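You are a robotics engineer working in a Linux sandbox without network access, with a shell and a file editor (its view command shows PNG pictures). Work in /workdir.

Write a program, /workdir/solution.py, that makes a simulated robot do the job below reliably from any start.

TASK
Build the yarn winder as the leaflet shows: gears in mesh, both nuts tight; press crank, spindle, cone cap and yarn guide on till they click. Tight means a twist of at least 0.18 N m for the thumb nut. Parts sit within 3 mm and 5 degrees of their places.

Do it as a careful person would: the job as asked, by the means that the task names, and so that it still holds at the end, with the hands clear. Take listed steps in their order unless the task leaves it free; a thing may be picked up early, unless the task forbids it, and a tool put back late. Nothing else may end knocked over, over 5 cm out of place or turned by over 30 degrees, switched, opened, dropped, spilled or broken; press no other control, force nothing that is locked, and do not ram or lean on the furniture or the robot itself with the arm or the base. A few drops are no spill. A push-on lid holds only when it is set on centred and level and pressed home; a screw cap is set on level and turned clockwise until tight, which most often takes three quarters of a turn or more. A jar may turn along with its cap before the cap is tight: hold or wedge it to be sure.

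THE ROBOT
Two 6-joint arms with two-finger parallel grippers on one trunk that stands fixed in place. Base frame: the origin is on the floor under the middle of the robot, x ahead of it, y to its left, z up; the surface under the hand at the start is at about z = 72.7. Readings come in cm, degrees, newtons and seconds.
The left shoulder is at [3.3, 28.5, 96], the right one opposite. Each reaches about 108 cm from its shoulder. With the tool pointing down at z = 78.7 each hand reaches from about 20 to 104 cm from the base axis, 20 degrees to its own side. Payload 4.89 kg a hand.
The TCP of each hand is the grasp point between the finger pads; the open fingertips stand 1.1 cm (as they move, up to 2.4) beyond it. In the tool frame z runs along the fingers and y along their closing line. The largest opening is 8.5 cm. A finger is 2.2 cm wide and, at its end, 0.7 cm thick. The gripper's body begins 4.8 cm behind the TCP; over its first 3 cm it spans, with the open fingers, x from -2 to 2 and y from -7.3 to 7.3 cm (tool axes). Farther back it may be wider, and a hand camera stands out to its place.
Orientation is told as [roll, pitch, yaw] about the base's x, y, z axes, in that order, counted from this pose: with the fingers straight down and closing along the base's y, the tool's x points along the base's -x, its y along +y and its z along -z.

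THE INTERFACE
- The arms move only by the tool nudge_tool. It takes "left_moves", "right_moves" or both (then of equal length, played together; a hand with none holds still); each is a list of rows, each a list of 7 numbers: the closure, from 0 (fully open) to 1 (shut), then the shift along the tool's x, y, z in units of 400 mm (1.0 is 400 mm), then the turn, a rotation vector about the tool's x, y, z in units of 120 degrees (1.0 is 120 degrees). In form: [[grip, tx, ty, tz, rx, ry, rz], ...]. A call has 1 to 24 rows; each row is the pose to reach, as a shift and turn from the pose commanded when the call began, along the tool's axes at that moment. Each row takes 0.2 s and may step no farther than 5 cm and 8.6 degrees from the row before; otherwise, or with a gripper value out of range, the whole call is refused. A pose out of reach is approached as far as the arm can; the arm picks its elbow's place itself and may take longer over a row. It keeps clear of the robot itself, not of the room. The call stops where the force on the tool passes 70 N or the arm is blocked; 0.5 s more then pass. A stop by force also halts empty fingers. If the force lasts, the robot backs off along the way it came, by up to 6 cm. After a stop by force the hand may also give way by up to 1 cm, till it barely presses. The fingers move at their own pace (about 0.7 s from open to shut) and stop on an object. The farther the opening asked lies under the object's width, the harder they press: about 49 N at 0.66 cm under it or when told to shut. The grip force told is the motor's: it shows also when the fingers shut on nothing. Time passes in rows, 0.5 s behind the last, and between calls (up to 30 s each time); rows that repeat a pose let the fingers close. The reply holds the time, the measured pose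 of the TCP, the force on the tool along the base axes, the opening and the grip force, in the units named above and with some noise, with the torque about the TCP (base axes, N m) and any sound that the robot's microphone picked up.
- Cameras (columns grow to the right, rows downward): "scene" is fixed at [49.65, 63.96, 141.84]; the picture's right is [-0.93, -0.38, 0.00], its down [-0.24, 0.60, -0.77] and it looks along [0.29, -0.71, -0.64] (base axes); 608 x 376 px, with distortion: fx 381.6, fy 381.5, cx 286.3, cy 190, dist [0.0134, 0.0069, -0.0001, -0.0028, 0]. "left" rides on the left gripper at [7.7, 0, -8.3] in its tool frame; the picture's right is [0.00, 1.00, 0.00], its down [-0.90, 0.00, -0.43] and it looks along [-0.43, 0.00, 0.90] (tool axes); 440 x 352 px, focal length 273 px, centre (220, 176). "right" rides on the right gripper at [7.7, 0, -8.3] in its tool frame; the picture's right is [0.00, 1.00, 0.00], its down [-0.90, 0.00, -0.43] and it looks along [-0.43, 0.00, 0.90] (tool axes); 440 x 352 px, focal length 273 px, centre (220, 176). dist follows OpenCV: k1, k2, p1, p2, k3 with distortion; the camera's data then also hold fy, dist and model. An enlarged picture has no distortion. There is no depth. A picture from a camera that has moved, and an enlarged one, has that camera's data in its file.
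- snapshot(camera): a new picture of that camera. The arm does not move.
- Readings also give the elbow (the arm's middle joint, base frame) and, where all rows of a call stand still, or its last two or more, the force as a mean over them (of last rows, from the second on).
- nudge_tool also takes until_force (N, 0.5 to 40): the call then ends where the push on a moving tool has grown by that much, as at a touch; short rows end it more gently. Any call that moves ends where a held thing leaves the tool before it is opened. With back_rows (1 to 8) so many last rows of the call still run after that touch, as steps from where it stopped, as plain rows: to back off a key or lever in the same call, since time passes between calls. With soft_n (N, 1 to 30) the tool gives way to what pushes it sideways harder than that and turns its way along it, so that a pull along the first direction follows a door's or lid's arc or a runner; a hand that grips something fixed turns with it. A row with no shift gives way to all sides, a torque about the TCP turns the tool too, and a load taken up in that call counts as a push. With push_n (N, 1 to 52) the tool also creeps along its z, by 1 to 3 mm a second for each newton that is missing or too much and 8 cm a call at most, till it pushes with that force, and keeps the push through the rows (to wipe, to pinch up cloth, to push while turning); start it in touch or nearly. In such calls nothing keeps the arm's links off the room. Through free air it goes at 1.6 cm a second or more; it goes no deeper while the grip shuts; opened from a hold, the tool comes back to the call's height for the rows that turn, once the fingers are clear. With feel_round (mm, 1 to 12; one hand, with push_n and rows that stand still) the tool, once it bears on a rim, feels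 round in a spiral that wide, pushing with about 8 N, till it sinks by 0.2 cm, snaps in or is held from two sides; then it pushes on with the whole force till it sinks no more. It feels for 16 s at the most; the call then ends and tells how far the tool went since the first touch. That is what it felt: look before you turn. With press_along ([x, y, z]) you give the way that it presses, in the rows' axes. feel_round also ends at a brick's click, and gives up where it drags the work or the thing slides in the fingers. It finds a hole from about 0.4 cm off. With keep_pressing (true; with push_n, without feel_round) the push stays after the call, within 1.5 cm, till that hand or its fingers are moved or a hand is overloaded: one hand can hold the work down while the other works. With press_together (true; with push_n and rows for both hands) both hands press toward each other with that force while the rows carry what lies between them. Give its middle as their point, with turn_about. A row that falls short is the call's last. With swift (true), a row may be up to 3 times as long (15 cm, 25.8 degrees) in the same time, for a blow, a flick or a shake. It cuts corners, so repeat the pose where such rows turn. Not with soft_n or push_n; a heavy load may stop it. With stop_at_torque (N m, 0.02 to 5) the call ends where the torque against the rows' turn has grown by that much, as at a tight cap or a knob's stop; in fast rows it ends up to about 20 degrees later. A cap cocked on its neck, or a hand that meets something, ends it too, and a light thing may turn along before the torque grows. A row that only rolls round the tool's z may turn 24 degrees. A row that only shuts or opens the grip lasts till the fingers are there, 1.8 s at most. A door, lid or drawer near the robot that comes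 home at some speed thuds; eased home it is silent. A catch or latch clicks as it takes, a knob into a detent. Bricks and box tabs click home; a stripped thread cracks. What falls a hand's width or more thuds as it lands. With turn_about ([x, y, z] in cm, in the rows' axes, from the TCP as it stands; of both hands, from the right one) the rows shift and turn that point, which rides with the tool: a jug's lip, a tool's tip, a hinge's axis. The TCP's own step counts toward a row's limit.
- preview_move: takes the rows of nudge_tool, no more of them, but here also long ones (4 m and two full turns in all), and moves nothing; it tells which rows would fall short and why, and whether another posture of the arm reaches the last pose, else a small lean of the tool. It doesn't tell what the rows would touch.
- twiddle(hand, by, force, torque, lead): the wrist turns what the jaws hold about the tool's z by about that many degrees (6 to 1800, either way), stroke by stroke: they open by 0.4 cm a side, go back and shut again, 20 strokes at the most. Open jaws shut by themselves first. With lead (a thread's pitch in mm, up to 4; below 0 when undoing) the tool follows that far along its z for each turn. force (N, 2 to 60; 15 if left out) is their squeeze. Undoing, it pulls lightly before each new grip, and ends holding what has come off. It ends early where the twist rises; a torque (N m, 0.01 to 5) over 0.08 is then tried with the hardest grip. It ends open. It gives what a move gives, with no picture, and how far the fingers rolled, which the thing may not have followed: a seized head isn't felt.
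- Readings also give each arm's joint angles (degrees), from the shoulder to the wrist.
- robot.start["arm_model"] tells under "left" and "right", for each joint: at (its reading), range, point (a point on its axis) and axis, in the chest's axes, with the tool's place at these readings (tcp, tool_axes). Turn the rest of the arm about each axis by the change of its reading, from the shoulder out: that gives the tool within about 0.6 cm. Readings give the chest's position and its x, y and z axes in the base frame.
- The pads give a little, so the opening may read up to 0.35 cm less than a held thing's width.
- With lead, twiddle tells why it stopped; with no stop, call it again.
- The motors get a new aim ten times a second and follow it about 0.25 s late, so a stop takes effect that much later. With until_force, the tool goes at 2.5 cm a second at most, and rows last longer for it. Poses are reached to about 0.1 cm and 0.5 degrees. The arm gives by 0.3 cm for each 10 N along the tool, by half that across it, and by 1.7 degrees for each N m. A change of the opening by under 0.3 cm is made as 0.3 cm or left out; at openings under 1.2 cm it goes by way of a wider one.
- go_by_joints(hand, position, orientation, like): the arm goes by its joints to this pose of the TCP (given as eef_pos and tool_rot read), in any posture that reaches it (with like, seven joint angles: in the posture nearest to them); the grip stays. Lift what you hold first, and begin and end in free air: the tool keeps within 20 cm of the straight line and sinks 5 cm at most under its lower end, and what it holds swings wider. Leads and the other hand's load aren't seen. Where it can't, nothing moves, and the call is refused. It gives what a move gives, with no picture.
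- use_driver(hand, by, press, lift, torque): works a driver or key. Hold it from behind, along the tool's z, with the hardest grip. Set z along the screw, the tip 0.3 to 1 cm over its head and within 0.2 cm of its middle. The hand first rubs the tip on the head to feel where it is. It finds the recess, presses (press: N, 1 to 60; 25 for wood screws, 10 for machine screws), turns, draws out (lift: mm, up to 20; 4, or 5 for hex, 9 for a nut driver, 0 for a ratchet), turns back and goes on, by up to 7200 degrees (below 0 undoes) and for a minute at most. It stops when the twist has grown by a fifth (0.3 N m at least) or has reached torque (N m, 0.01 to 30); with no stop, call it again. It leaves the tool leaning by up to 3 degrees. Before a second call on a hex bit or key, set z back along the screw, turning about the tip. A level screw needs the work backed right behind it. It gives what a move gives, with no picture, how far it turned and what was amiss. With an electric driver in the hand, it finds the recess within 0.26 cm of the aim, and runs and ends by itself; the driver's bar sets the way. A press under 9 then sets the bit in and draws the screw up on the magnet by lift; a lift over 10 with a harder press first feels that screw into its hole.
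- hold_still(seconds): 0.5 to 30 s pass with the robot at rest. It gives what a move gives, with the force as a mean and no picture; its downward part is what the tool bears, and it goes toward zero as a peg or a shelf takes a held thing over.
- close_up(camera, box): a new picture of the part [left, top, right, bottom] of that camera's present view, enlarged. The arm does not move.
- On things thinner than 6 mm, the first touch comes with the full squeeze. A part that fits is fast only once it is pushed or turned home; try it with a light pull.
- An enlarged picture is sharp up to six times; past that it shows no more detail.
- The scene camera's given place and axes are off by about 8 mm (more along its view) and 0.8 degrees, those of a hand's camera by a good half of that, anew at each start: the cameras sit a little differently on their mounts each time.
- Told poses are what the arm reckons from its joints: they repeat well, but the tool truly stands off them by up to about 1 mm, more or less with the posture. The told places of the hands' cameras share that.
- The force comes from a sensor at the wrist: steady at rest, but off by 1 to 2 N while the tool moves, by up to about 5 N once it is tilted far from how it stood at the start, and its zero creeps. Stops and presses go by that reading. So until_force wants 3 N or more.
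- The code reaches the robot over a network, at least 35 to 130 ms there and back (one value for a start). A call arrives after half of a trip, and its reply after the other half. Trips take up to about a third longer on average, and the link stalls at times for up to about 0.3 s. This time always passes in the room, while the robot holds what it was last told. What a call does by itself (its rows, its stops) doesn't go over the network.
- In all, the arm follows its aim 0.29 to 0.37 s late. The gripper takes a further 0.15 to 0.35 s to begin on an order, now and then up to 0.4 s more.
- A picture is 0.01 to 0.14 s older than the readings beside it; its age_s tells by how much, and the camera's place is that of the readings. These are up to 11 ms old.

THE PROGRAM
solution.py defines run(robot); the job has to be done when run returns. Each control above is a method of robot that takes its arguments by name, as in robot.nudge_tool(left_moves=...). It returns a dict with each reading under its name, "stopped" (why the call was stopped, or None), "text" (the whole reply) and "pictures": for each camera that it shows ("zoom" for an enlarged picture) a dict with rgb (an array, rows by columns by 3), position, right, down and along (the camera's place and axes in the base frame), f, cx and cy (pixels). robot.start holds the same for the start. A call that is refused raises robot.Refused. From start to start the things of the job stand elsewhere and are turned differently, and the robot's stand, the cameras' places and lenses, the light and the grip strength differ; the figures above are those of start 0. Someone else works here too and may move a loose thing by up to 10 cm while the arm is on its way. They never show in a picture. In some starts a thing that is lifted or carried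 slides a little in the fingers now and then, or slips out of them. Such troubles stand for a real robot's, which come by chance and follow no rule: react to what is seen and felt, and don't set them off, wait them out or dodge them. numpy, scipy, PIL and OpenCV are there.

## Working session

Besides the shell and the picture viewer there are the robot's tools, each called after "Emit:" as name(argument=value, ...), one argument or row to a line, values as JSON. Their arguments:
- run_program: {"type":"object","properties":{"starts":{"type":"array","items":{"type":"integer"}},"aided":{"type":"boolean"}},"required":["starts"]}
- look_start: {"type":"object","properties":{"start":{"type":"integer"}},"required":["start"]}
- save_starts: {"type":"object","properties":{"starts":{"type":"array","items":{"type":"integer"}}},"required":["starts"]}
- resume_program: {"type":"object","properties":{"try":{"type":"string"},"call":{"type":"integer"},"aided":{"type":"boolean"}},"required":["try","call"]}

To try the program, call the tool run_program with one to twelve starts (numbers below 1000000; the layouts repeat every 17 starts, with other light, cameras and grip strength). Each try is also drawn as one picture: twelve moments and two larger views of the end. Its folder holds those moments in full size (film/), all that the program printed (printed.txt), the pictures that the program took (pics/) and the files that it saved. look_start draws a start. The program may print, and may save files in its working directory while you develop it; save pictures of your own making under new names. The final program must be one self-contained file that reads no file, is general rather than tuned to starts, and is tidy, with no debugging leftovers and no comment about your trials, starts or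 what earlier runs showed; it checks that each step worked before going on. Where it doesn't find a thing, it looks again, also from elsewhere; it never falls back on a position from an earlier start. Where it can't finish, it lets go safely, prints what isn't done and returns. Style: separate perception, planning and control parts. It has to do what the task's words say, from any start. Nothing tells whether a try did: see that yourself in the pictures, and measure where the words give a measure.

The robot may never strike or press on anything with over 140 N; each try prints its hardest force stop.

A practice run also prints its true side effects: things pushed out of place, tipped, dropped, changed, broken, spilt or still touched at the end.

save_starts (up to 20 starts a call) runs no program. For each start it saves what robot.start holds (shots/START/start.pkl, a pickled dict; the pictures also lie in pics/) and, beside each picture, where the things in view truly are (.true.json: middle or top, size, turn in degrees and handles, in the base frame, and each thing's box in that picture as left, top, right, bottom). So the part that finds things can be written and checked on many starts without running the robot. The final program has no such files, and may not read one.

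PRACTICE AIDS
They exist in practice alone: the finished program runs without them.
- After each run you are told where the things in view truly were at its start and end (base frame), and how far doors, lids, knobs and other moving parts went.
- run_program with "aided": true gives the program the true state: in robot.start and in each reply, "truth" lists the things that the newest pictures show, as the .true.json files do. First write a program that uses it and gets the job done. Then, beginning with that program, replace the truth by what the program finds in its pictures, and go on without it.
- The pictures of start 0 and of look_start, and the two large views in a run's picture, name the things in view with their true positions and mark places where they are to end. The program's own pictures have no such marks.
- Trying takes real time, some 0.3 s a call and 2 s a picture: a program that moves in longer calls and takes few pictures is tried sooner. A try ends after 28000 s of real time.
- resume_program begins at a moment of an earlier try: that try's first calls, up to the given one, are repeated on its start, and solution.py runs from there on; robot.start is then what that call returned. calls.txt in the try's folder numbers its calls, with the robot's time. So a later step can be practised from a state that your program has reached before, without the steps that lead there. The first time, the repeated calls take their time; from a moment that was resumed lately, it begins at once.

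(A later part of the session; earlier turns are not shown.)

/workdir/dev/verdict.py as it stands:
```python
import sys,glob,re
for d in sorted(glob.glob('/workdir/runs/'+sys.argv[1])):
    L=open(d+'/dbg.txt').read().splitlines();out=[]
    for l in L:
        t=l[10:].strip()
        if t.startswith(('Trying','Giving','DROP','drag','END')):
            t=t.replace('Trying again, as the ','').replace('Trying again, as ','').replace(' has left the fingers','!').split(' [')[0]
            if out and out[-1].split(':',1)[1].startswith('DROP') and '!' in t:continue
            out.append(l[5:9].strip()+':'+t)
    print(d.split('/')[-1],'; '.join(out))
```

View /tmp/m.png

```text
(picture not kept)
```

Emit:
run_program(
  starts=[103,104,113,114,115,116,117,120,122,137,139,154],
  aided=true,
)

```text
start 103: the program ran to its end; ended at 1211 s after 736 calls; force stops 0; side effects: none; picture: runs/025_start103/film.png
truly, at the start (base frame, cm): large gear middle [68.3, 41.0, 77.1], turned 7.0 degrees; idler gear middle [62.0, 9.4, 75.3], turned 50.0 degrees; small gear middle [60.2, 22.0, 77.1], turned -134.0 degrees; spacer sleeve middle [92.5, 44.8, 74.4], turned 99.0 degrees; spacer sleeve middle [66.0, 51.9, 74.6], turned 167.0 degrees; bridge plate middle [89.0, 12.3, 76.0], turned -84.0 degrees; yarn cone middle [82.5, -24.6, 77.8], turned 105.0 degrees; thumb nut middle [69.2, -12.1, 75.1], turned -11.0 degrees; thumb nut middle [59.8, -1.8, 75.1], turned -89.0 degrees; crank middle [79.8, 42.8, 75.7], turned -102.0 degrees; cone spindle middle [77.0, -7.8, 77.2], turned 111.0 degrees; cone cap middle [66.4, -20.4, 75.2], turned 84.0 degrees; yarn guide middle [92.0, -20.5, 81.6], turned -84.0 degrees; pate can middle [59.0, 55.9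, 75.2], turned -84.0 degrees; catnip tin middle [58.0, 64.9, 75.5], turned -84.0 degrees; toy fish middle [69.1, 57.0, 74.8], turned 1.0 degrees
truly, at the end (base frame, cm): large gear middle [77.0, 17.1, 79.4], turned -20.0 degrees; idler gear middle [77.6, 11.3, 77.6], turned -14.0 degrees; small gear middle [78.0, 7.5, 79.4], turned -144.0 degrees; spacer sleeve middle [76.4, 22.6, 77.6], turned -35.0 degrees; spacer sleeve middle [78.4, 3.4, 77.6], turned 158.0 degrees; bridge plate middle [77.5, 13.0, 78.9], turned -84.0 degrees; yarn cone middle [78.0, 7.5, 86.8], turned 125.0 degrees; thumb nut middle [78.4, 3.4, 80.0], turned 9.0 degrees; thumb nut middle [76.4, 22.6, 80.0], turned -75.0 degrees; crank middle [76.8, 19.0, 83.3], turned -84.0 degrees; cone spindle middle [78.0, 7.5, 86.3], turned -114.0 degrees; cone cap middle [78.0, 7.5, 91.1], turned 109.0 degrees; yarn guide middle [78.9, -0.6, 82.3], turned -84.0 degrees; pate can middle [59.0, 55.9, 75.2], turned -84.0 degrees; toy fish middle [69.1, 57.0, 74.8], turned 1.0 degrees; treat box middle [68.3, 66.0, 75.3], turned -81.0 degrees
truly, parts that move: small brown carton right bottom flap turns from 90 (shut) to 0 (open) degrees: -0 at the start, -0 to -0 on the way, -0 at the end
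736 END real 2080 pics 209

start 104: the program ran to its end; ended at 1246 s after 744 calls; force stops 0; side effects: none; picture: runs/025_start104/film.png
truly, at the start (base frame, cm): large gear middle [67.5, -26.8, 77.1], turned 85.0 degrees; idler gear middle [85.3, -1.5, 75.3], turned 79.0 degrees; small gear middle [92.8, -11.3, 77.1], turned -148.0 degrees; spacer sleeve middle [64.9, -15.7, 75.4], turned 31.0 degrees; spacer sleeve middle [70.5, -2.8, 75.4], turned 177.0 degrees; bridge plate middle [92.6, -32.8, 76.1], turned -104.0 degrees; yarn cone middle [91.5, -69.9, 77.0], turned -47.0 degrees; thumb nut middle [69.0, -38.0, 75.2], turned -124.0 degrees; thumb nut middle [81.7, -55.6, 75.2], turned 89.0 degrees; crank middle [95.2, -3.9, 75.8], turned -25.0 degrees; cone spindle middle [74.1, -53.1, 76.4], turned -91.0 degrees; cone cap middle [58.6, -60.9, 75.3], turned 57.0 degrees; yarn guide middle [84.1, -64.7, 81.6], turned -104.0 degrees; pate can middle [79.2, 18.5, 75.3], turned -104.0 degrees
truly, at the end (base frame, cm): large gear middle [82.9, -24.2, 79.4], turned 89.0 degrees; idler gear middle [81.5, -29.8, 77.6], turned 125.0 degrees; small gear middle [80.5, -33.5, 79.4], turned -164.0 degrees; spacer sleeve middle [84.3, -18.9, 77.7], turned 76.0 degrees; spacer sleeve middle [79.5, -37.6, 77.7], turned -133.0 degrees; bridge plate middle [81.9, -28.3, 79.0], turned -104.0 degrees; yarn cone middle [80.6, -33.5, 86.9], turned -29.0 degrees; thumb nut middle [84.2, -18.8, 80.1], turned -95.0 degrees; thumb nut middle [79.5, -37.6, 80.1], turned -154.0 degrees; crank middle [83.4, -22.3, 83.4], turned -105.0 degrees; cone spindle middle [80.5, -33.5, 86.4], turned 158.0 degrees; cone cap middle [80.5, -33.5, 91.2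], turned 78.0 degrees; yarn guide middle [78.6, -41.5, 82.4], turned -112.0 degrees
744 END real 2131 pics 181

start 113: the program ran to its end; ended at 1292 s after 724 calls; force stops 0; side effects: none; picture: runs/025_start113/film.png
truly, at the start (base frame, cm): large gear middle [54.4, 36.5, 77.0], turned -179.0 degrees; idler gear middle [52.5, 4.4, 75.2], turned -167.0 degrees; small gear middle [74.4, 25.1, 77.0], turned 102.0 degrees; spacer sleeve middle [53.4, 20.4, 75.3], turned 136.0 degrees; spacer sleeve middle [59.6, 23.0, 75.3], turned -39.0 degrees; bridge plate middle [81.0, -0.6, 76.0], turned -88.0 degrees; yarn cone middle [79.3, -39.2, 77.8], turned -178.0 degrees; thumb nut middle [56.4, -8.2, 75.1], turned -63.0 degrees; thumb nut middle [52.1, -27.1, 75.1], turned 30.0 degrees; crank middle [82.1, 30.2, 75.7], turned 154.0 degrees; cone spindle middle [62.0, -18.8, 76.3], turned 158.0 degrees; cone cap middle [91.2, -37.1, 74.3], turned -75.0 degrees; yarn guide middle [81.5, -33.6, 81.6], turned -88.0 degrees; winder base middle [69.5, -0.9, 77.7], turned -88.0 degrees; pate can middle [54.2, 45.2, 75.2], turned -88.0 degrees; green project board middle [68.0, -1.0, 74.7], turned -88.0 degrees
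truly, at the end (base frame, cm): large gear middle [69.3, 5.1, 79.3], turned 158.0 degrees; idler gear middle [69.5, -0.7, 77.5], turned 141.0 degrees; small gear middle [69.6, -4.5, 79.3], turned 60.0 degrees; spacer sleeve middle [69.7, -8.7, 77.6], turned 66.0 degrees; spacer sleeve middle [69.1, 10.6, 77.6], turned -109.0 degrees; bridge plate middle [69.5, 1.0, 78.9], turned -88.0 degrees; yarn cone middle [69.6, -4.4, 86.8], turned -160.0 degrees; thumb nut middle [69.1, 10.6, 80.0], turned -56.0 degrees; thumb nut middle [69.7, -8.7, 80.0], turned 52.0 degrees; crank middle [69.3, 7.0, 83.3], turned -88.0 degrees; cone spindle middle [69.6, -4.5, 86.3], turned 108.0 degrees; yarn guide middle [69.9, -12.7, 82.3], turned -90.0 degrees; catnip tin middle [54.0, 54.2, 75.5], turned -88.0 degrees; pate can middle [54.2, 45.2, 75.2], turned -88.0 degrees; treat box middle [64.2, 54.5, 75.3], turned -85.0 degrees; toy fish middle [64.4, 45.5, 74.8], turned -3.0 degrees
724 END real 2455 pics 192

start 114: the program ran to its end; ended at 1054 s after 617 calls; force stops 0; side effects: none; picture: runs/025_start114/film.png
truly, at the start (base frame, cm): large gear middle [55.6, -12.1, 76.6], turned 70.0 degrees; idler gear middle [60.6, 26.4, 74.8], turned 33.0 degrees; small gear middle [83.0, 13.7, 76.6], turned -21.0 degrees; spacer sleeve middle [57.6, 18.2, 74.9], turned 112.0 degrees; spacer sleeve middle [57.6, 0.8, 74.9], turned 153.0 degrees; bridge plate middle [79.6, -11.0, 75.6], turned -95.0 degrees; yarn cone middle [76.1, -50.1, 77.4], turned -42.0 degrees; thumb nut middle [59.2, -26.7, 74.7], turned 70.0 degrees; thumb nut middle [76.4, -38.0, 74.7], turned -179.0 degrees; crank middle [84.3, 24.0, 75.3], turned -95.0 degrees; cone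 spindle middle [65.2, -30.7, 79.1], turned -95.0 degrees; cone cap middle [48.5, -42.4, 74.8], turned -38.0 degrees; yarn guide middle [76.1, -43.8, 81.1], turned -95.0 degrees; winder base middle [68.1, -9.9, 77.3], turned -95.0 degrees; green project board middle [66.6, -9.8, 74.3], turned -95.0 degrees; red shorts middle [79.7, -69.2, 76.4], its own corners (two of the hem, then the upper outer ends) [[75.2, -67.7, 73.2], [74.9, -80.7, 73.2], [85.3, -81.6, 73.6], [89.2, -67.1, 73.3]], the middle of its top edge [81.0, -76.9, 73.2], 18% lying open
truly, at the end (base frame, cm): large gear middle [68.7, -3.9, 78.9], turned 72.0 degrees; idler gear middle [68.1, -9.7, 77.1], turned -66.0 degrees; small gear middle [67.7, -13.5, 78.9], turned -35.0 degrees; spacer sleeve middle [67.4, -17.7, 77.2], turned 139.0 degrees; bridge plate middle [68.3, -8.0, 78.5], turned -95.0 degrees; yarn cone middle [67.7, -13.5, 86.4], turned -9.0 degrees; thumb nut middle [69.2, 1.6, 79.5], turned 108.0 degrees; thumb nut middle [67.4, -17.7, 79.5], turned -162.0 degrees; crank middle [68.9, -2.0, 82.9], turned -96.0 degrees; cone spindle middle [67.7, -13.5, 85.9], turned -87.0 degrees; cone cap middle [67.7, -13.5, 90.7], turned -8.0 degrees; yarn guide middle [67.1, -21.7, 81.8], turned -96.0 degrees; catnip tin middle [59.4, 46.6, 75.1], turned -95.0 degrees; pate can middle [58.6, 37.7, 74.8], turned -95.0 degrees; small brown carton right bottom flap middle [63.8, 61.8, 73.7], turned to -0.0 degrees (shut 90.0, open 0.0); small brown carton back bottom flap middle [63.7, 64.8, 74.3], turned to 0.0 degrees (shut 90.0, open 0.0)
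truly, parts that move: small brown carton right bottom flap turns from 90 (shut) to 0 (open) degrees: -0 at the start, -0 to -0 on the way, -0 at the end; small brown carton back bottom flap turns from 90 (shut) to 0 (open) degrees: 0 at the start, 0 to 0 on the way, 0 at the end
617 END real 1864 pics 164

start 115: the program ran to its end; ended at 1258 s after 772 calls; force stops 0; side effects: none; picture: runs/025_start115/film.png
truly, at the start (base frame, cm): large gear middle [80.8, 23.9, 76.1], turned -111.0 degrees; idler gear middle [67.6, 32.8, 74.3], turned -64.0 degrees; small gear middle [62.7, 12.8, 76.1], turned -112.0 degrees; spacer sleeve middle [88.5, 19.9, 74.4], turned 84.0 degrees; spacer sleeve middle [92.4, 16.8, 74.4], turned 173.0 degrees; bridge plate middle [89.3, -9.3, 75.1], turned -99.0 degrees; yarn cone middle [65.2, -37.8, 76.9], turned 133.0 degrees; thumb nut middle [66.9, -18.7, 74.2], turned 141.0 degrees; thumb nut middle [77.9, -27.6, 74.2], turned -159.0 degrees; crank middle [65.4, -1.2, 74.8], turned 43.0 degrees; cone spindle middle [69.4, -28.4, 75.4], turned 125.0 degrees; cone cap middle [56.7, -43.3, 74.3], turned 96.0 degrees; yarn guide middle [83.8, -41.9, 80.7], turned -99.0 degrees; pate can middle [71.4, 40.5, 74.3], turned -99.0 degrees; winder base middle [78.0, -7.6, 76.8], turned -99.0 degrees; green project board middle [76.5, -7.3, 73.8], turned -99.0 degrees
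truly, at the end (base frame, cm): large gear middle [78.9, -1.6, 78.4], turned -124.0 degrees; idler gear middle [78.0, -7.4, 76.6], turned -29.0 degrees; small gear middle [77.4, -11.1, 78.4], turned -129.0 degrees; spacer sleeve middle [76.8, -15.2, 76.7], turned -16.0 degrees; spacer sleeve middle [79.7, 3.8, 76.7], turned 123.0 degrees; bridge plate middle [78.3, -5.7, 78.0], turned -99.0 degrees; yarn cone middle [77.4, -11.2, 85.9], turned 153.0 degrees; thumb nut middle [79.8, 3.8, 79.1], turned -178.0 degrees; thumb nut middle [76.8, -15.3, 79.1], turned -139.0 degrees; crank middle [79.2, 0.3, 82.4], turned -99.0 degrees; cone spindle middle [77.4, -11.1, 85.4], turned 85.0 degrees; cone cap middle [77.4, -11.1, 90.2], turned 126.0 degrees; yarn guide middle [76.2, -19.2, 81.4], turned -98.0 degrees; catnip tin middle [72.8, 49.4, 74.6], turned -99.0 degrees; pate can middle [71.4, 40.5, 74.3], turned -99.0 degrees
772 END real 2118 pics 221

start 116: the program ran to its end; ended at 1095 s after 610 calls; force stops 0; side effects: none; picture: runs/025_start116/film.png
truly, at the start (base frame, cm): large gear middle [91.5, 31.2, 76.1], turned 125.0 degrees; idler gear middle [67.1, 18.8, 74.3], turned 94.0 degrees; small gear middle [61.7, 3.7, 76.1], turned -8.0 degrees; spacer sleeve middle [67.8, 12.2, 74.4], turned 131.0 degrees; spacer sleeve middle [65.2, 25.1, 74.4], turned -53.0 degrees; bridge plate middle [90.2, -4.2, 75.1], turned -94.0 degrees; yarn cone middle [78.7, -41.5, 76.9], turned -74.0 degrees; thumb nut middle [65.0, -24.8, 74.2], turned -61.0 degrees; thumb nut middle [61.1, -4.8, 74.2], turned -34.0 degrees; crank middle [84.0, 16.0, 74.8], turned 8.0 degrees; cone spindle middle [76.7, -26.0, 75.3], turned 46.0 degrees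; cone cap middle [60.5, -43.8, 73.4], turned 79.0 degrees; yarn guide middle [87.6, -37.1, 80.6], turned -94.0 degrees; pate can middle [67.9, 43.8, 74.3], turned -94.0 degrees; toy fish middle [78.0, 43.2, 73.9], turned -9.0 degrees; catnip tin middle [68.5, 52.8, 74.6], turned -94.0 degrees
truly, at the end (base frame, cm): large gear middle [79.0, 2.5, 78.4], turned 99.0 degrees; idler gear middle [78.7, -3.3, 76.6], turned 77.0 degrees; spacer sleeve middle [78.2, -11.3, 76.7], turned -144.0 degrees; bridge plate middle [78.8, -1.6, 78.0], turned -94.0 degrees; yarn cone middle [78.4, -7.1, 85.9], turned -44.0 degrees; thumb nut middle [78.2, -11.3, 79.1], turned -29.0 degrees; thumb nut middle [79.4, 8.0, 79.1], turned -61.0 degrees; crank middle [79.2, 4.4, 82.4], turned -94.0 degrees; cone spindle middle [78.4, -7.1, 85.4], turned -90.0 degrees; cone cap middle [78.4, -7.1, 90.2], turned 117.0 degrees; yarn guide middle [78.0, -15.3, 81.3], turned -93.0 degrees; catnip tin middle [68.5, 52.8, 74.6], turned -94.0 degrees; pate can middle [67.9, 43.8, 74.3], turned -94.0 degrees
610 END real 1903 pics 134

start 117: the program ran to its end; ended at 1218 s after 683 calls; force stops 0; side effects: none; picture: runs/025_start117/film.png
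truly, at the start (base frame, cm): large gear middle [53.7, 32.2, 76.1], turned -5.0 degrees; idler gear middle [72.8, 48.1, 74.3], turned -148.0 degrees; small gear middle [56.5, 23.3, 76.1], turned -171.0 degrees; spacer sleeve middle [79.8, 48.0, 74.4], turned 96.0 degrees; spacer sleeve middle [59.3, 13.6, 74.4], turned -2.0 degrees; bridge plate middle [87.3, 15.5, 75.1], turned -76.0 degrees; yarn cone middle [86.8, -17.0, 76.9], turned -156.0 degrees; thumb nut middle [69.7, -8.6, 74.2], turned -76.0 degrees; thumb nut middle [61.0, 8.8, 74.2], turned -179.0 degrees; crank middle [73.8, 35.2, 74.8], turned 112.0 degrees; cone spindle middle [77.4, -7.5, 75.4], turned 49.0 degrees; cone cap middle [70.0, -25.7, 74.3], turned -126.0 degrees; yarn guide middle [95.0, -16.6, 80.6], turned -76.0 degrees; address label middle [73.9, 64.7, 80.3], turned -76.0 degrees; toy fish middle [61.1, 56.8, 73.9], turned 9.0 degrees; pate can middle [51.2, 54.3, 74.3], turned -76.0 degrees
truly, at the end (base frame, cm): large gear middle [74.6, 18.4, 78.4], turned -20.0 degrees; idler gear middle [76.1, 12.8, 76.6], turned 132.0 degrees; small gear middle [77.0, 9.1, 78.4], turned 166.0 degrees; spacer sleeve middle [78.0, 5.1, 76.7], turned -4.0 degrees; spacer sleeve middle [73.3, 23.8, 76.7], turned -80.0 degrees; bridge plate middle [75.7, 14.5, 78.0], turned -76.0 degrees; yarn cone middle [77.0, 9.2, 85.9], turned -136.0 degrees; thumb nut middle [78.0, 5.1, 79.1], turned -110.0 degrees; thumb nut middle [73.3, 23.8, 79.1], turned 154.0 degrees; crank middle [74.2, 20.3, 82.4], turned -76.0 degrees; cone spindle middle [77.0, 9.2, 85.4], turned 130.0 degrees; cone cap middle [77.0, 9.2, 90.2], turned -107.0 degrees; yarn guide middle [79.1, 1.2, 81.4], turned -77.0 degrees
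683 END real 2116 pics 166

start 120: the program ran to its end; ended at 1203 s after 730 calls; force stops 0; side effects: none; picture: runs/025_start120/film.png
truly, at the start (base frame, cm): large gear middle [68.3, 41.0, 75.8], turned 7.0 degrees; idler gear middle [62.0, 9.4, 74.0], turned 50.0 degrees; small gear middle [60.2, 22.0, 75.8], turned -134.0 degrees; spacer sleeve middle [92.5, 44.8, 73.1], turned 99.0 degrees; spacer sleeve middle [66.0, 51.9, 73.4], turned 167.0 degrees; bridge plate middle [89.0, 12.3, 74.8], turned -84.0 degrees; yarn cone middle [82.5, -24.6, 76.6], turned 105.0 degrees; thumb nut middle [69.2, -12.1, 73.9], turned -11.0 degrees; thumb nut middle [59.8, -1.8, 73.9], turned -89.0 degrees; crank middle [79.8, 42.8, 74.5], turned -102.0 degrees; cone spindle middle [77.0, -7.8, 75.9], turned 111.0 degrees; cone cap middle [66.4, -20.4, 74.0], turned 84.0 degrees; yarn guide middle [92.0, -20.5, 80.3], turned -84.0 degrees; pate can middle [59.0, 55.9, 74.0], turned -84.0 degrees; toy fish middle [69.1, 57.0, 73.6], turned 1.0 degrees; winder base middle [77.6, 11.1, 76.5], turned -84.0 degrees
truly, at the end (base frame, cm): large gear middle [77.0, 17.1, 78.1], turned -20.0 degrees; idler gear middle [77.6, 11.3, 76.3], turned 6.0 degrees; small gear middle [78.0, 7.5, 78.1], turned -144.0 degrees; spacer sleeve middle [76.4, 22.6, 76.4], turned 8.0 degrees; spacer sleeve middle [78.4, 3.3, 76.4], turned 157.0 degrees; bridge plate middle [77.5, 13.0, 77.7], turned -84.0 degrees; yarn cone middle [77.9, 7.5, 85.6], turned 124.0 degrees; thumb nut middle [78.4, 3.4, 78.8], turned 18.0 degrees; thumb nut middle [76.4, 22.6, 78.8], turned -74.0 degrees; crank middle [76.8, 19.1, 82.1], turned -84.0 degrees; cone spindle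 middle [78.0, 7.5, 85.1], turned -113.0 degrees; cone cap middle [78.0, 7.5, 89.9], turned 104.0 degrees; yarn guide middle [78.9, -0.6, 81.0], turned -84.0 degrees; pate can middle [59.0, 55.9, 74.0], turned -84.0 degrees; catnip tin middle [58.0, 64.9, 74.3], turned -84.0 degrees; toy fish middle [69.1, 57.0, 73.6], turned 1.0 degrees
730 END real 2036 pics 203

start 122: the program ran to its end; ended at 1184 s after 679 calls; force stops 0; side effects: none; picture: runs/025_start122/film.png
truly, at the start (base frame, cm): large gear middle [57.5, 42.5, 76.9], turned 179.0 degrees; idler gear middle [76.8, 63.1, 75.1], turned -163.0 degrees; small gear middle [88.9, 45.5, 76.9], turned -132.0 degrees; spacer sleeve middle [67.2, 52.8, 75.2], turned 47.0 degrees; spacer sleeve middle [78.0, 48.1, 75.2], turned -29.0 degrees; bridge plate middle [90.1, 25.3, 75.9], turned -80.0 degrees; yarn cone middle [70.3, -12.0, 77.7], turned 130.0 degrees; thumb nut middle [69.5, 14.3, 75.0], turned 31.0 degrees; thumb nut middle [61.1, 12.4, 75.0], turned -108.0 degrees; crank middle [69.1, 61.2, 75.2], turned -63.0 degrees; cone spindle middle [78.2, 0.8, 76.2], turned 118.0 degrees; cone cap middle [82.6, -20.7, 74.2], turned 53.0 degrees; yarn guide middle [95.7, -7.2, 81.4], turned -80.0 degrees; pate can middle [56.7, 66.4, 75.1], turned -80.0 degrees; catnip tin middle [55.1, 75.3, 75.4], turned -80.0 degrees; toy fish middle [66.7, 68.3, 74.7], turned 5.0 degrees
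truly, at the end (base frame, cm): large gear middle [77.7, 29.1, 79.2], turned 164.0 degrees; idler gear middle [78.8, 23.4, 77.4], turned -149.0 degrees; small gear middle [79.4, 19.7, 79.2], turned -139.0 degrees; spacer sleeve middle [80.2, 15.6, 77.5], turned -43.0 degrees; spacer sleeve middle [76.7, 34.5, 77.5], turned -114.0 degrees; bridge plate middle [78.4, 25.1, 78.8], turned -79.0 degrees; yarn cone middle [79.4, 19.7, 86.7], turned 165.0 degrees; thumb nut middle [76.7, 34.5, 79.9], turned 28.0 degrees; crank middle [77.3, 31.0, 83.2], turned -78.0 degrees; cone spindle middle [79.4, 19.7, 86.2], turned -99.0 degrees; cone cap middle [79.4, 19.7, 91.0], turned -174.0 degrees; yarn guide middle [81.0, 11.6, 82.2], turned -79.0 degrees; pate can middle [56.7, 66.4, 75.1], turned -80.0 degrees; toy fish middle [66.7, 68.3, 74.7], turned 5.0 degrees; treat box middle [65.2, 77.1, 75.2], turned -77.0 degrees
679 END real 2014 pics 159

start 137: the program ran to its end; ended at 1320 s after 753 calls; force stops 0; side effects: none; picture: runs/025_start137/film.png
truly, at the start (base frame, cm): large gear middle [68.3, 41.0, 76.2], turned 7.0 degrees; idler gear middle [62.0, 9.4, 74.4], turned 50.0 degrees; small gear middle [60.2, 22.0, 76.2], turned -134.0 degrees; spacer sleeve middle [92.5, 44.8, 73.5], turned 99.0 degrees; spacer sleeve middle [66.0, 51.9, 73.8], turned 167.0 degrees; bridge plate middle [89.0, 12.3, 75.2], turned -84.0 degrees; yarn cone middle [82.5, -24.6, 77.0], turned 105.0 degrees; thumb nut middle [69.2, -12.1, 74.3], turned -11.0 degrees; thumb nut middle [59.8, -1.8, 74.3], turned -89.0 degrees; crank middle [79.8, 42.8, 74.9], turned -102.0 degrees; cone spindle middle [77.0, -7.8, 76.3], turned 111.0 degrees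; cone cap middle [66.4, -20.4, 74.4], turned 84.0 degrees; yarn guide middle [92.0, -20.5, 80.7], turned -84.0 degrees; pate can middle [59.0, 55.9, 74.4], turned -84.0 degrees; toy fish middle [69.1, 57.0, 74.0], turned 1.0 degrees; catnip tin middle [58.0, 64.9, 74.7], turned -84.0 degrees
truly, at the end (base frame, cm): large gear middle [76.9, 17.1, 78.5], turned -20.0 degrees; idler gear middle [77.6, 11.3, 76.7], turned -14.0 degrees; small gear middle [77.9, 7.6, 78.5], turned 65.0 degrees; spacer sleeve middle [76.4, 22.6, 76.8], turned -4.0 degrees; spacer sleeve middle [78.4, 3.3, 76.8], turned 156.0 degrees; bridge plate middle [77.4, 13.0, 78.1], turned -84.0 degrees; yarn cone middle [78.0, 7.6, 86.0], turned 126.0 degrees; thumb nut middle [78.4, 3.4, 79.2], turned 30.0 degrees; thumb nut middle [76.4, 22.6, 79.2], turned -77.0 degrees; crank middle [76.7, 19.1, 82.5], turned -84.0 degrees; cone spindle middle [77.9, 7.6, 85.5], turned -110.0 degrees; cone cap middle [77.9, 7.6, 90.3], turned 105.0 degrees; yarn guide middle [78.8, -0.6, 81.4], turned -93.0 degrees; pate can middle [59.0, 55.9, 74.4], turned -84.0 degrees; catnip tin middle [58.0, 64.9, 74.7], turned -84.0 degrees; toy fish middle [69.1, 57.0, 74.0], turned 1.0 degrees
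753 END real 2125 pics 208

start 139: the program ran to its end; ended at 1288 s after 745 calls; force stops 0; side effects: none; picture: runs/025_start139/film.png
truly, at the start (base frame, cm): large gear middle [57.5, 42.5, 75.8], turned 179.0 degrees; idler gear middle [76.8, 63.1, 74.0], turned -163.0 degrees; small gear middle [88.9, 45.5, 75.8], turned -132.0 degrees; spacer sleeve middle [67.3, 52.8, 74.1], turned 47.0 degrees; spacer sleeve middle [78.0, 48.1, 74.1], turned -29.0 degrees; bridge plate middle [90.1, 25.3, 74.8], turned -80.0 degrees; yarn cone middle [70.3, -12.0, 76.6], turned 130.0 degrees; thumb nut middle [69.5, 14.3, 73.9], turned 31.0 degrees; thumb nut middle [61.1, 12.4, 73.9], turned -108.0 degrees; crank middle [69.1, 61.2, 74.1], turned -63.0 degrees; cone spindle middle [78.2, 0.8, 75.0], turned 118.0 degrees; cone cap middle [82.6, -20.7, 73.1], turned 53.0 degrees; yarn guide middle [95.7, -7.2, 80.3], turned -80.0 degrees; winder base middle [78.8, 23.2, 76.5], turned -80.0 degrees; green project board middle [77.3, 23.0, 73.5], turned -80.0 degrees; pate can middle [56.7, 66.4, 74.0], turned -80.0 degrees
truly, at the end (base frame, cm): large gear middle [77.7, 29.1, 78.1], turned 165.0 degrees; idler gear middle [78.8, 23.4, 76.3], turned -150.0 degrees; small gear middle [79.5, 19.6, 78.1], turned -168.0 degrees; spacer sleeve middle [76.7, 34.5, 76.4], turned -114.0 degrees; bridge plate middle [78.5, 25.0, 77.7], turned -79.0 degrees; yarn cone middle [79.5, 19.6, 85.6], turned 161.0 degrees; thumb nut middle [76.7, 34.5, 78.8], turned 31.0 degrees; thumb nut middle [80.2, 15.5, 78.8], turned -134.0 degrees; crank middle [77.4, 31.0, 82.1], turned -80.0 degrees; cone spindle middle [79.5, 19.6, 85.1], turned -97.0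 degrees; cone cap middle [79.5, 19.6, 89.9], turned 106.0 degrees; yarn guide middle [81.0, 11.6, 81.0], turned -79.0 degrees; pate can middle [56.7, 66.4, 74.0], turned -80.0 degrees; toy fish middle [66.7, 68.3, 73.6], turned 5.0 degrees
745 END real 2138 pics 186

start 154: the program ran to its end; ended at 1303 s after 782 calls; force stops 0; side effects: none; picture: runs/025_start154/film.png
truly, at the start (base frame, cm): large gear middle [68.3, 41.0, 77.2], turned 7.0 degrees; idler gear middle [62.0, 9.4, 75.4], turned 50.0 degrees; small gear middle [60.2, 22.0, 77.2], turned -134.0 degrees; spacer sleeve middle [92.5, 44.8, 74.5], turned 99.0 degrees; spacer sleeve middle [66.0, 51.9, 74.7], turned 167.0 degrees; bridge plate middle [89.0, 12.3, 76.1], turned -84.0 degrees; yarn cone middle [82.5, -24.6, 77.9], turned 105.0 degrees; thumb nut middle [69.2, -12.1, 75.2], turned -11.0 degrees; thumb nut middle [59.8, -1.8, 75.2], turned -89.0 degrees; crank middle [79.8, 42.8, 75.8], turned -102.0 degrees; cone spindle middle [77.0, -7.8, 77.3], turned 111.0 degrees; cone cap middle [66.4, -20.4, 75.3], turned 84.0 degrees; yarn guide middle [92.0, -20.5, 81.7], turned -84.0 degrees; pate can middle [59.0, 55.9, 75.3], turned -84.0 degrees; toy fish middle [69.1, 57.0, 74.9], turned 1.0 degrees; address label middle [82.9, 63.0, 81.3], turned -84.0 degrees
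truly, at the end (base frame, cm): large gear middle [77.0, 17.1, 79.5], turned -20.0 degrees; idler gear middle [77.5, 11.3, 77.7], turned 6.0 degrees; small gear middle [78.0, 7.5, 79.5], turned -145.0 degrees; spacer sleeve middle [76.4, 22.6, 77.7], turned -36.0 degrees; spacer sleeve middle [78.4, 3.3, 77.7], turned 157.0 degrees; bridge plate middle [77.4, 13.0, 79.0], turned -84.0 degrees; yarn cone middle [78.1, 7.6, 86.9], turned 124.0 degrees; thumb nut middle [78.4, 3.4, 80.1], turned 21.0 degrees; thumb nut middle [76.4, 22.6, 80.1], turned -76.0 degrees; crank middle [76.7, 19.1, 83.4], turned -83.0 degrees; cone spindle middle [78.0, 7.5, 86.4], turned -115.0 degrees; cone cap middle [78.0, 7.5, 91.2], turned 101.0 degrees; yarn guide middle [78.9, -0.6, 82.4], turned -83.0 degrees; pate can middle [59.0, 55.9, 75.3], turned -84.0 degrees; catnip tin middle [58.0, 64.9, 75.6], turned -84.0 degrees; toy fish middle [69.1, 57.0, 74.9], turned 1.0 degrees
782 END real 2150 pics 229
```

```bash
cd /workdir && ls && ls runs | tail -15 && python dev/verdict.py '025*' | head -80
```

```text
dev
lay.py
pics
runs
shots
solution.py
src
start0
024_start110
024_start111
024_start112
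025_start103
025_start104
025_start113
025_start114
025_start115
025_start116
025_start117
025_start120
025_start122
025_start137
025_start139
025_start154
025_start103 736:END real 2080 pics 209
025_start104 317:thumb nut!.; 339:no grasp brings the thumb nut to its place.; 565:spindle!.; 744:END real 2131 pics 181
025_start113 724:END real 2455 pics 192
025_start114 617:END real 1864 pics 164
025_start115 650:fingers have not got the part.; 667:yarn cone is not where it was seen.; 772:END real 2118 pics 221
025_start116 610:END real 1903 pics 134
025_start117 178:fingers have not got the part.; 195:spacer sleeve is not where it was seen.; 683:END real 2116 pics 166
025_start120 730:END real 2036 pics 203
025_start122 173:fingers have not got the part.; 190:spacer sleeve is not where it was seen.; 679:END real 2014 pics 159
025_start137 226:small gear!.; 753:END real 2125 pics 208
025_start139 403:crank!.; 570:cone cap!.; 639:no grasp brings the cone cap to its place.; 745:END real 2138 pics 186
025_start154 233:spacer sleeve lies out of the fingers' reach.; 446:no grasp brings the thumb nut to its place.; 782:END real 2150 pics 229
```

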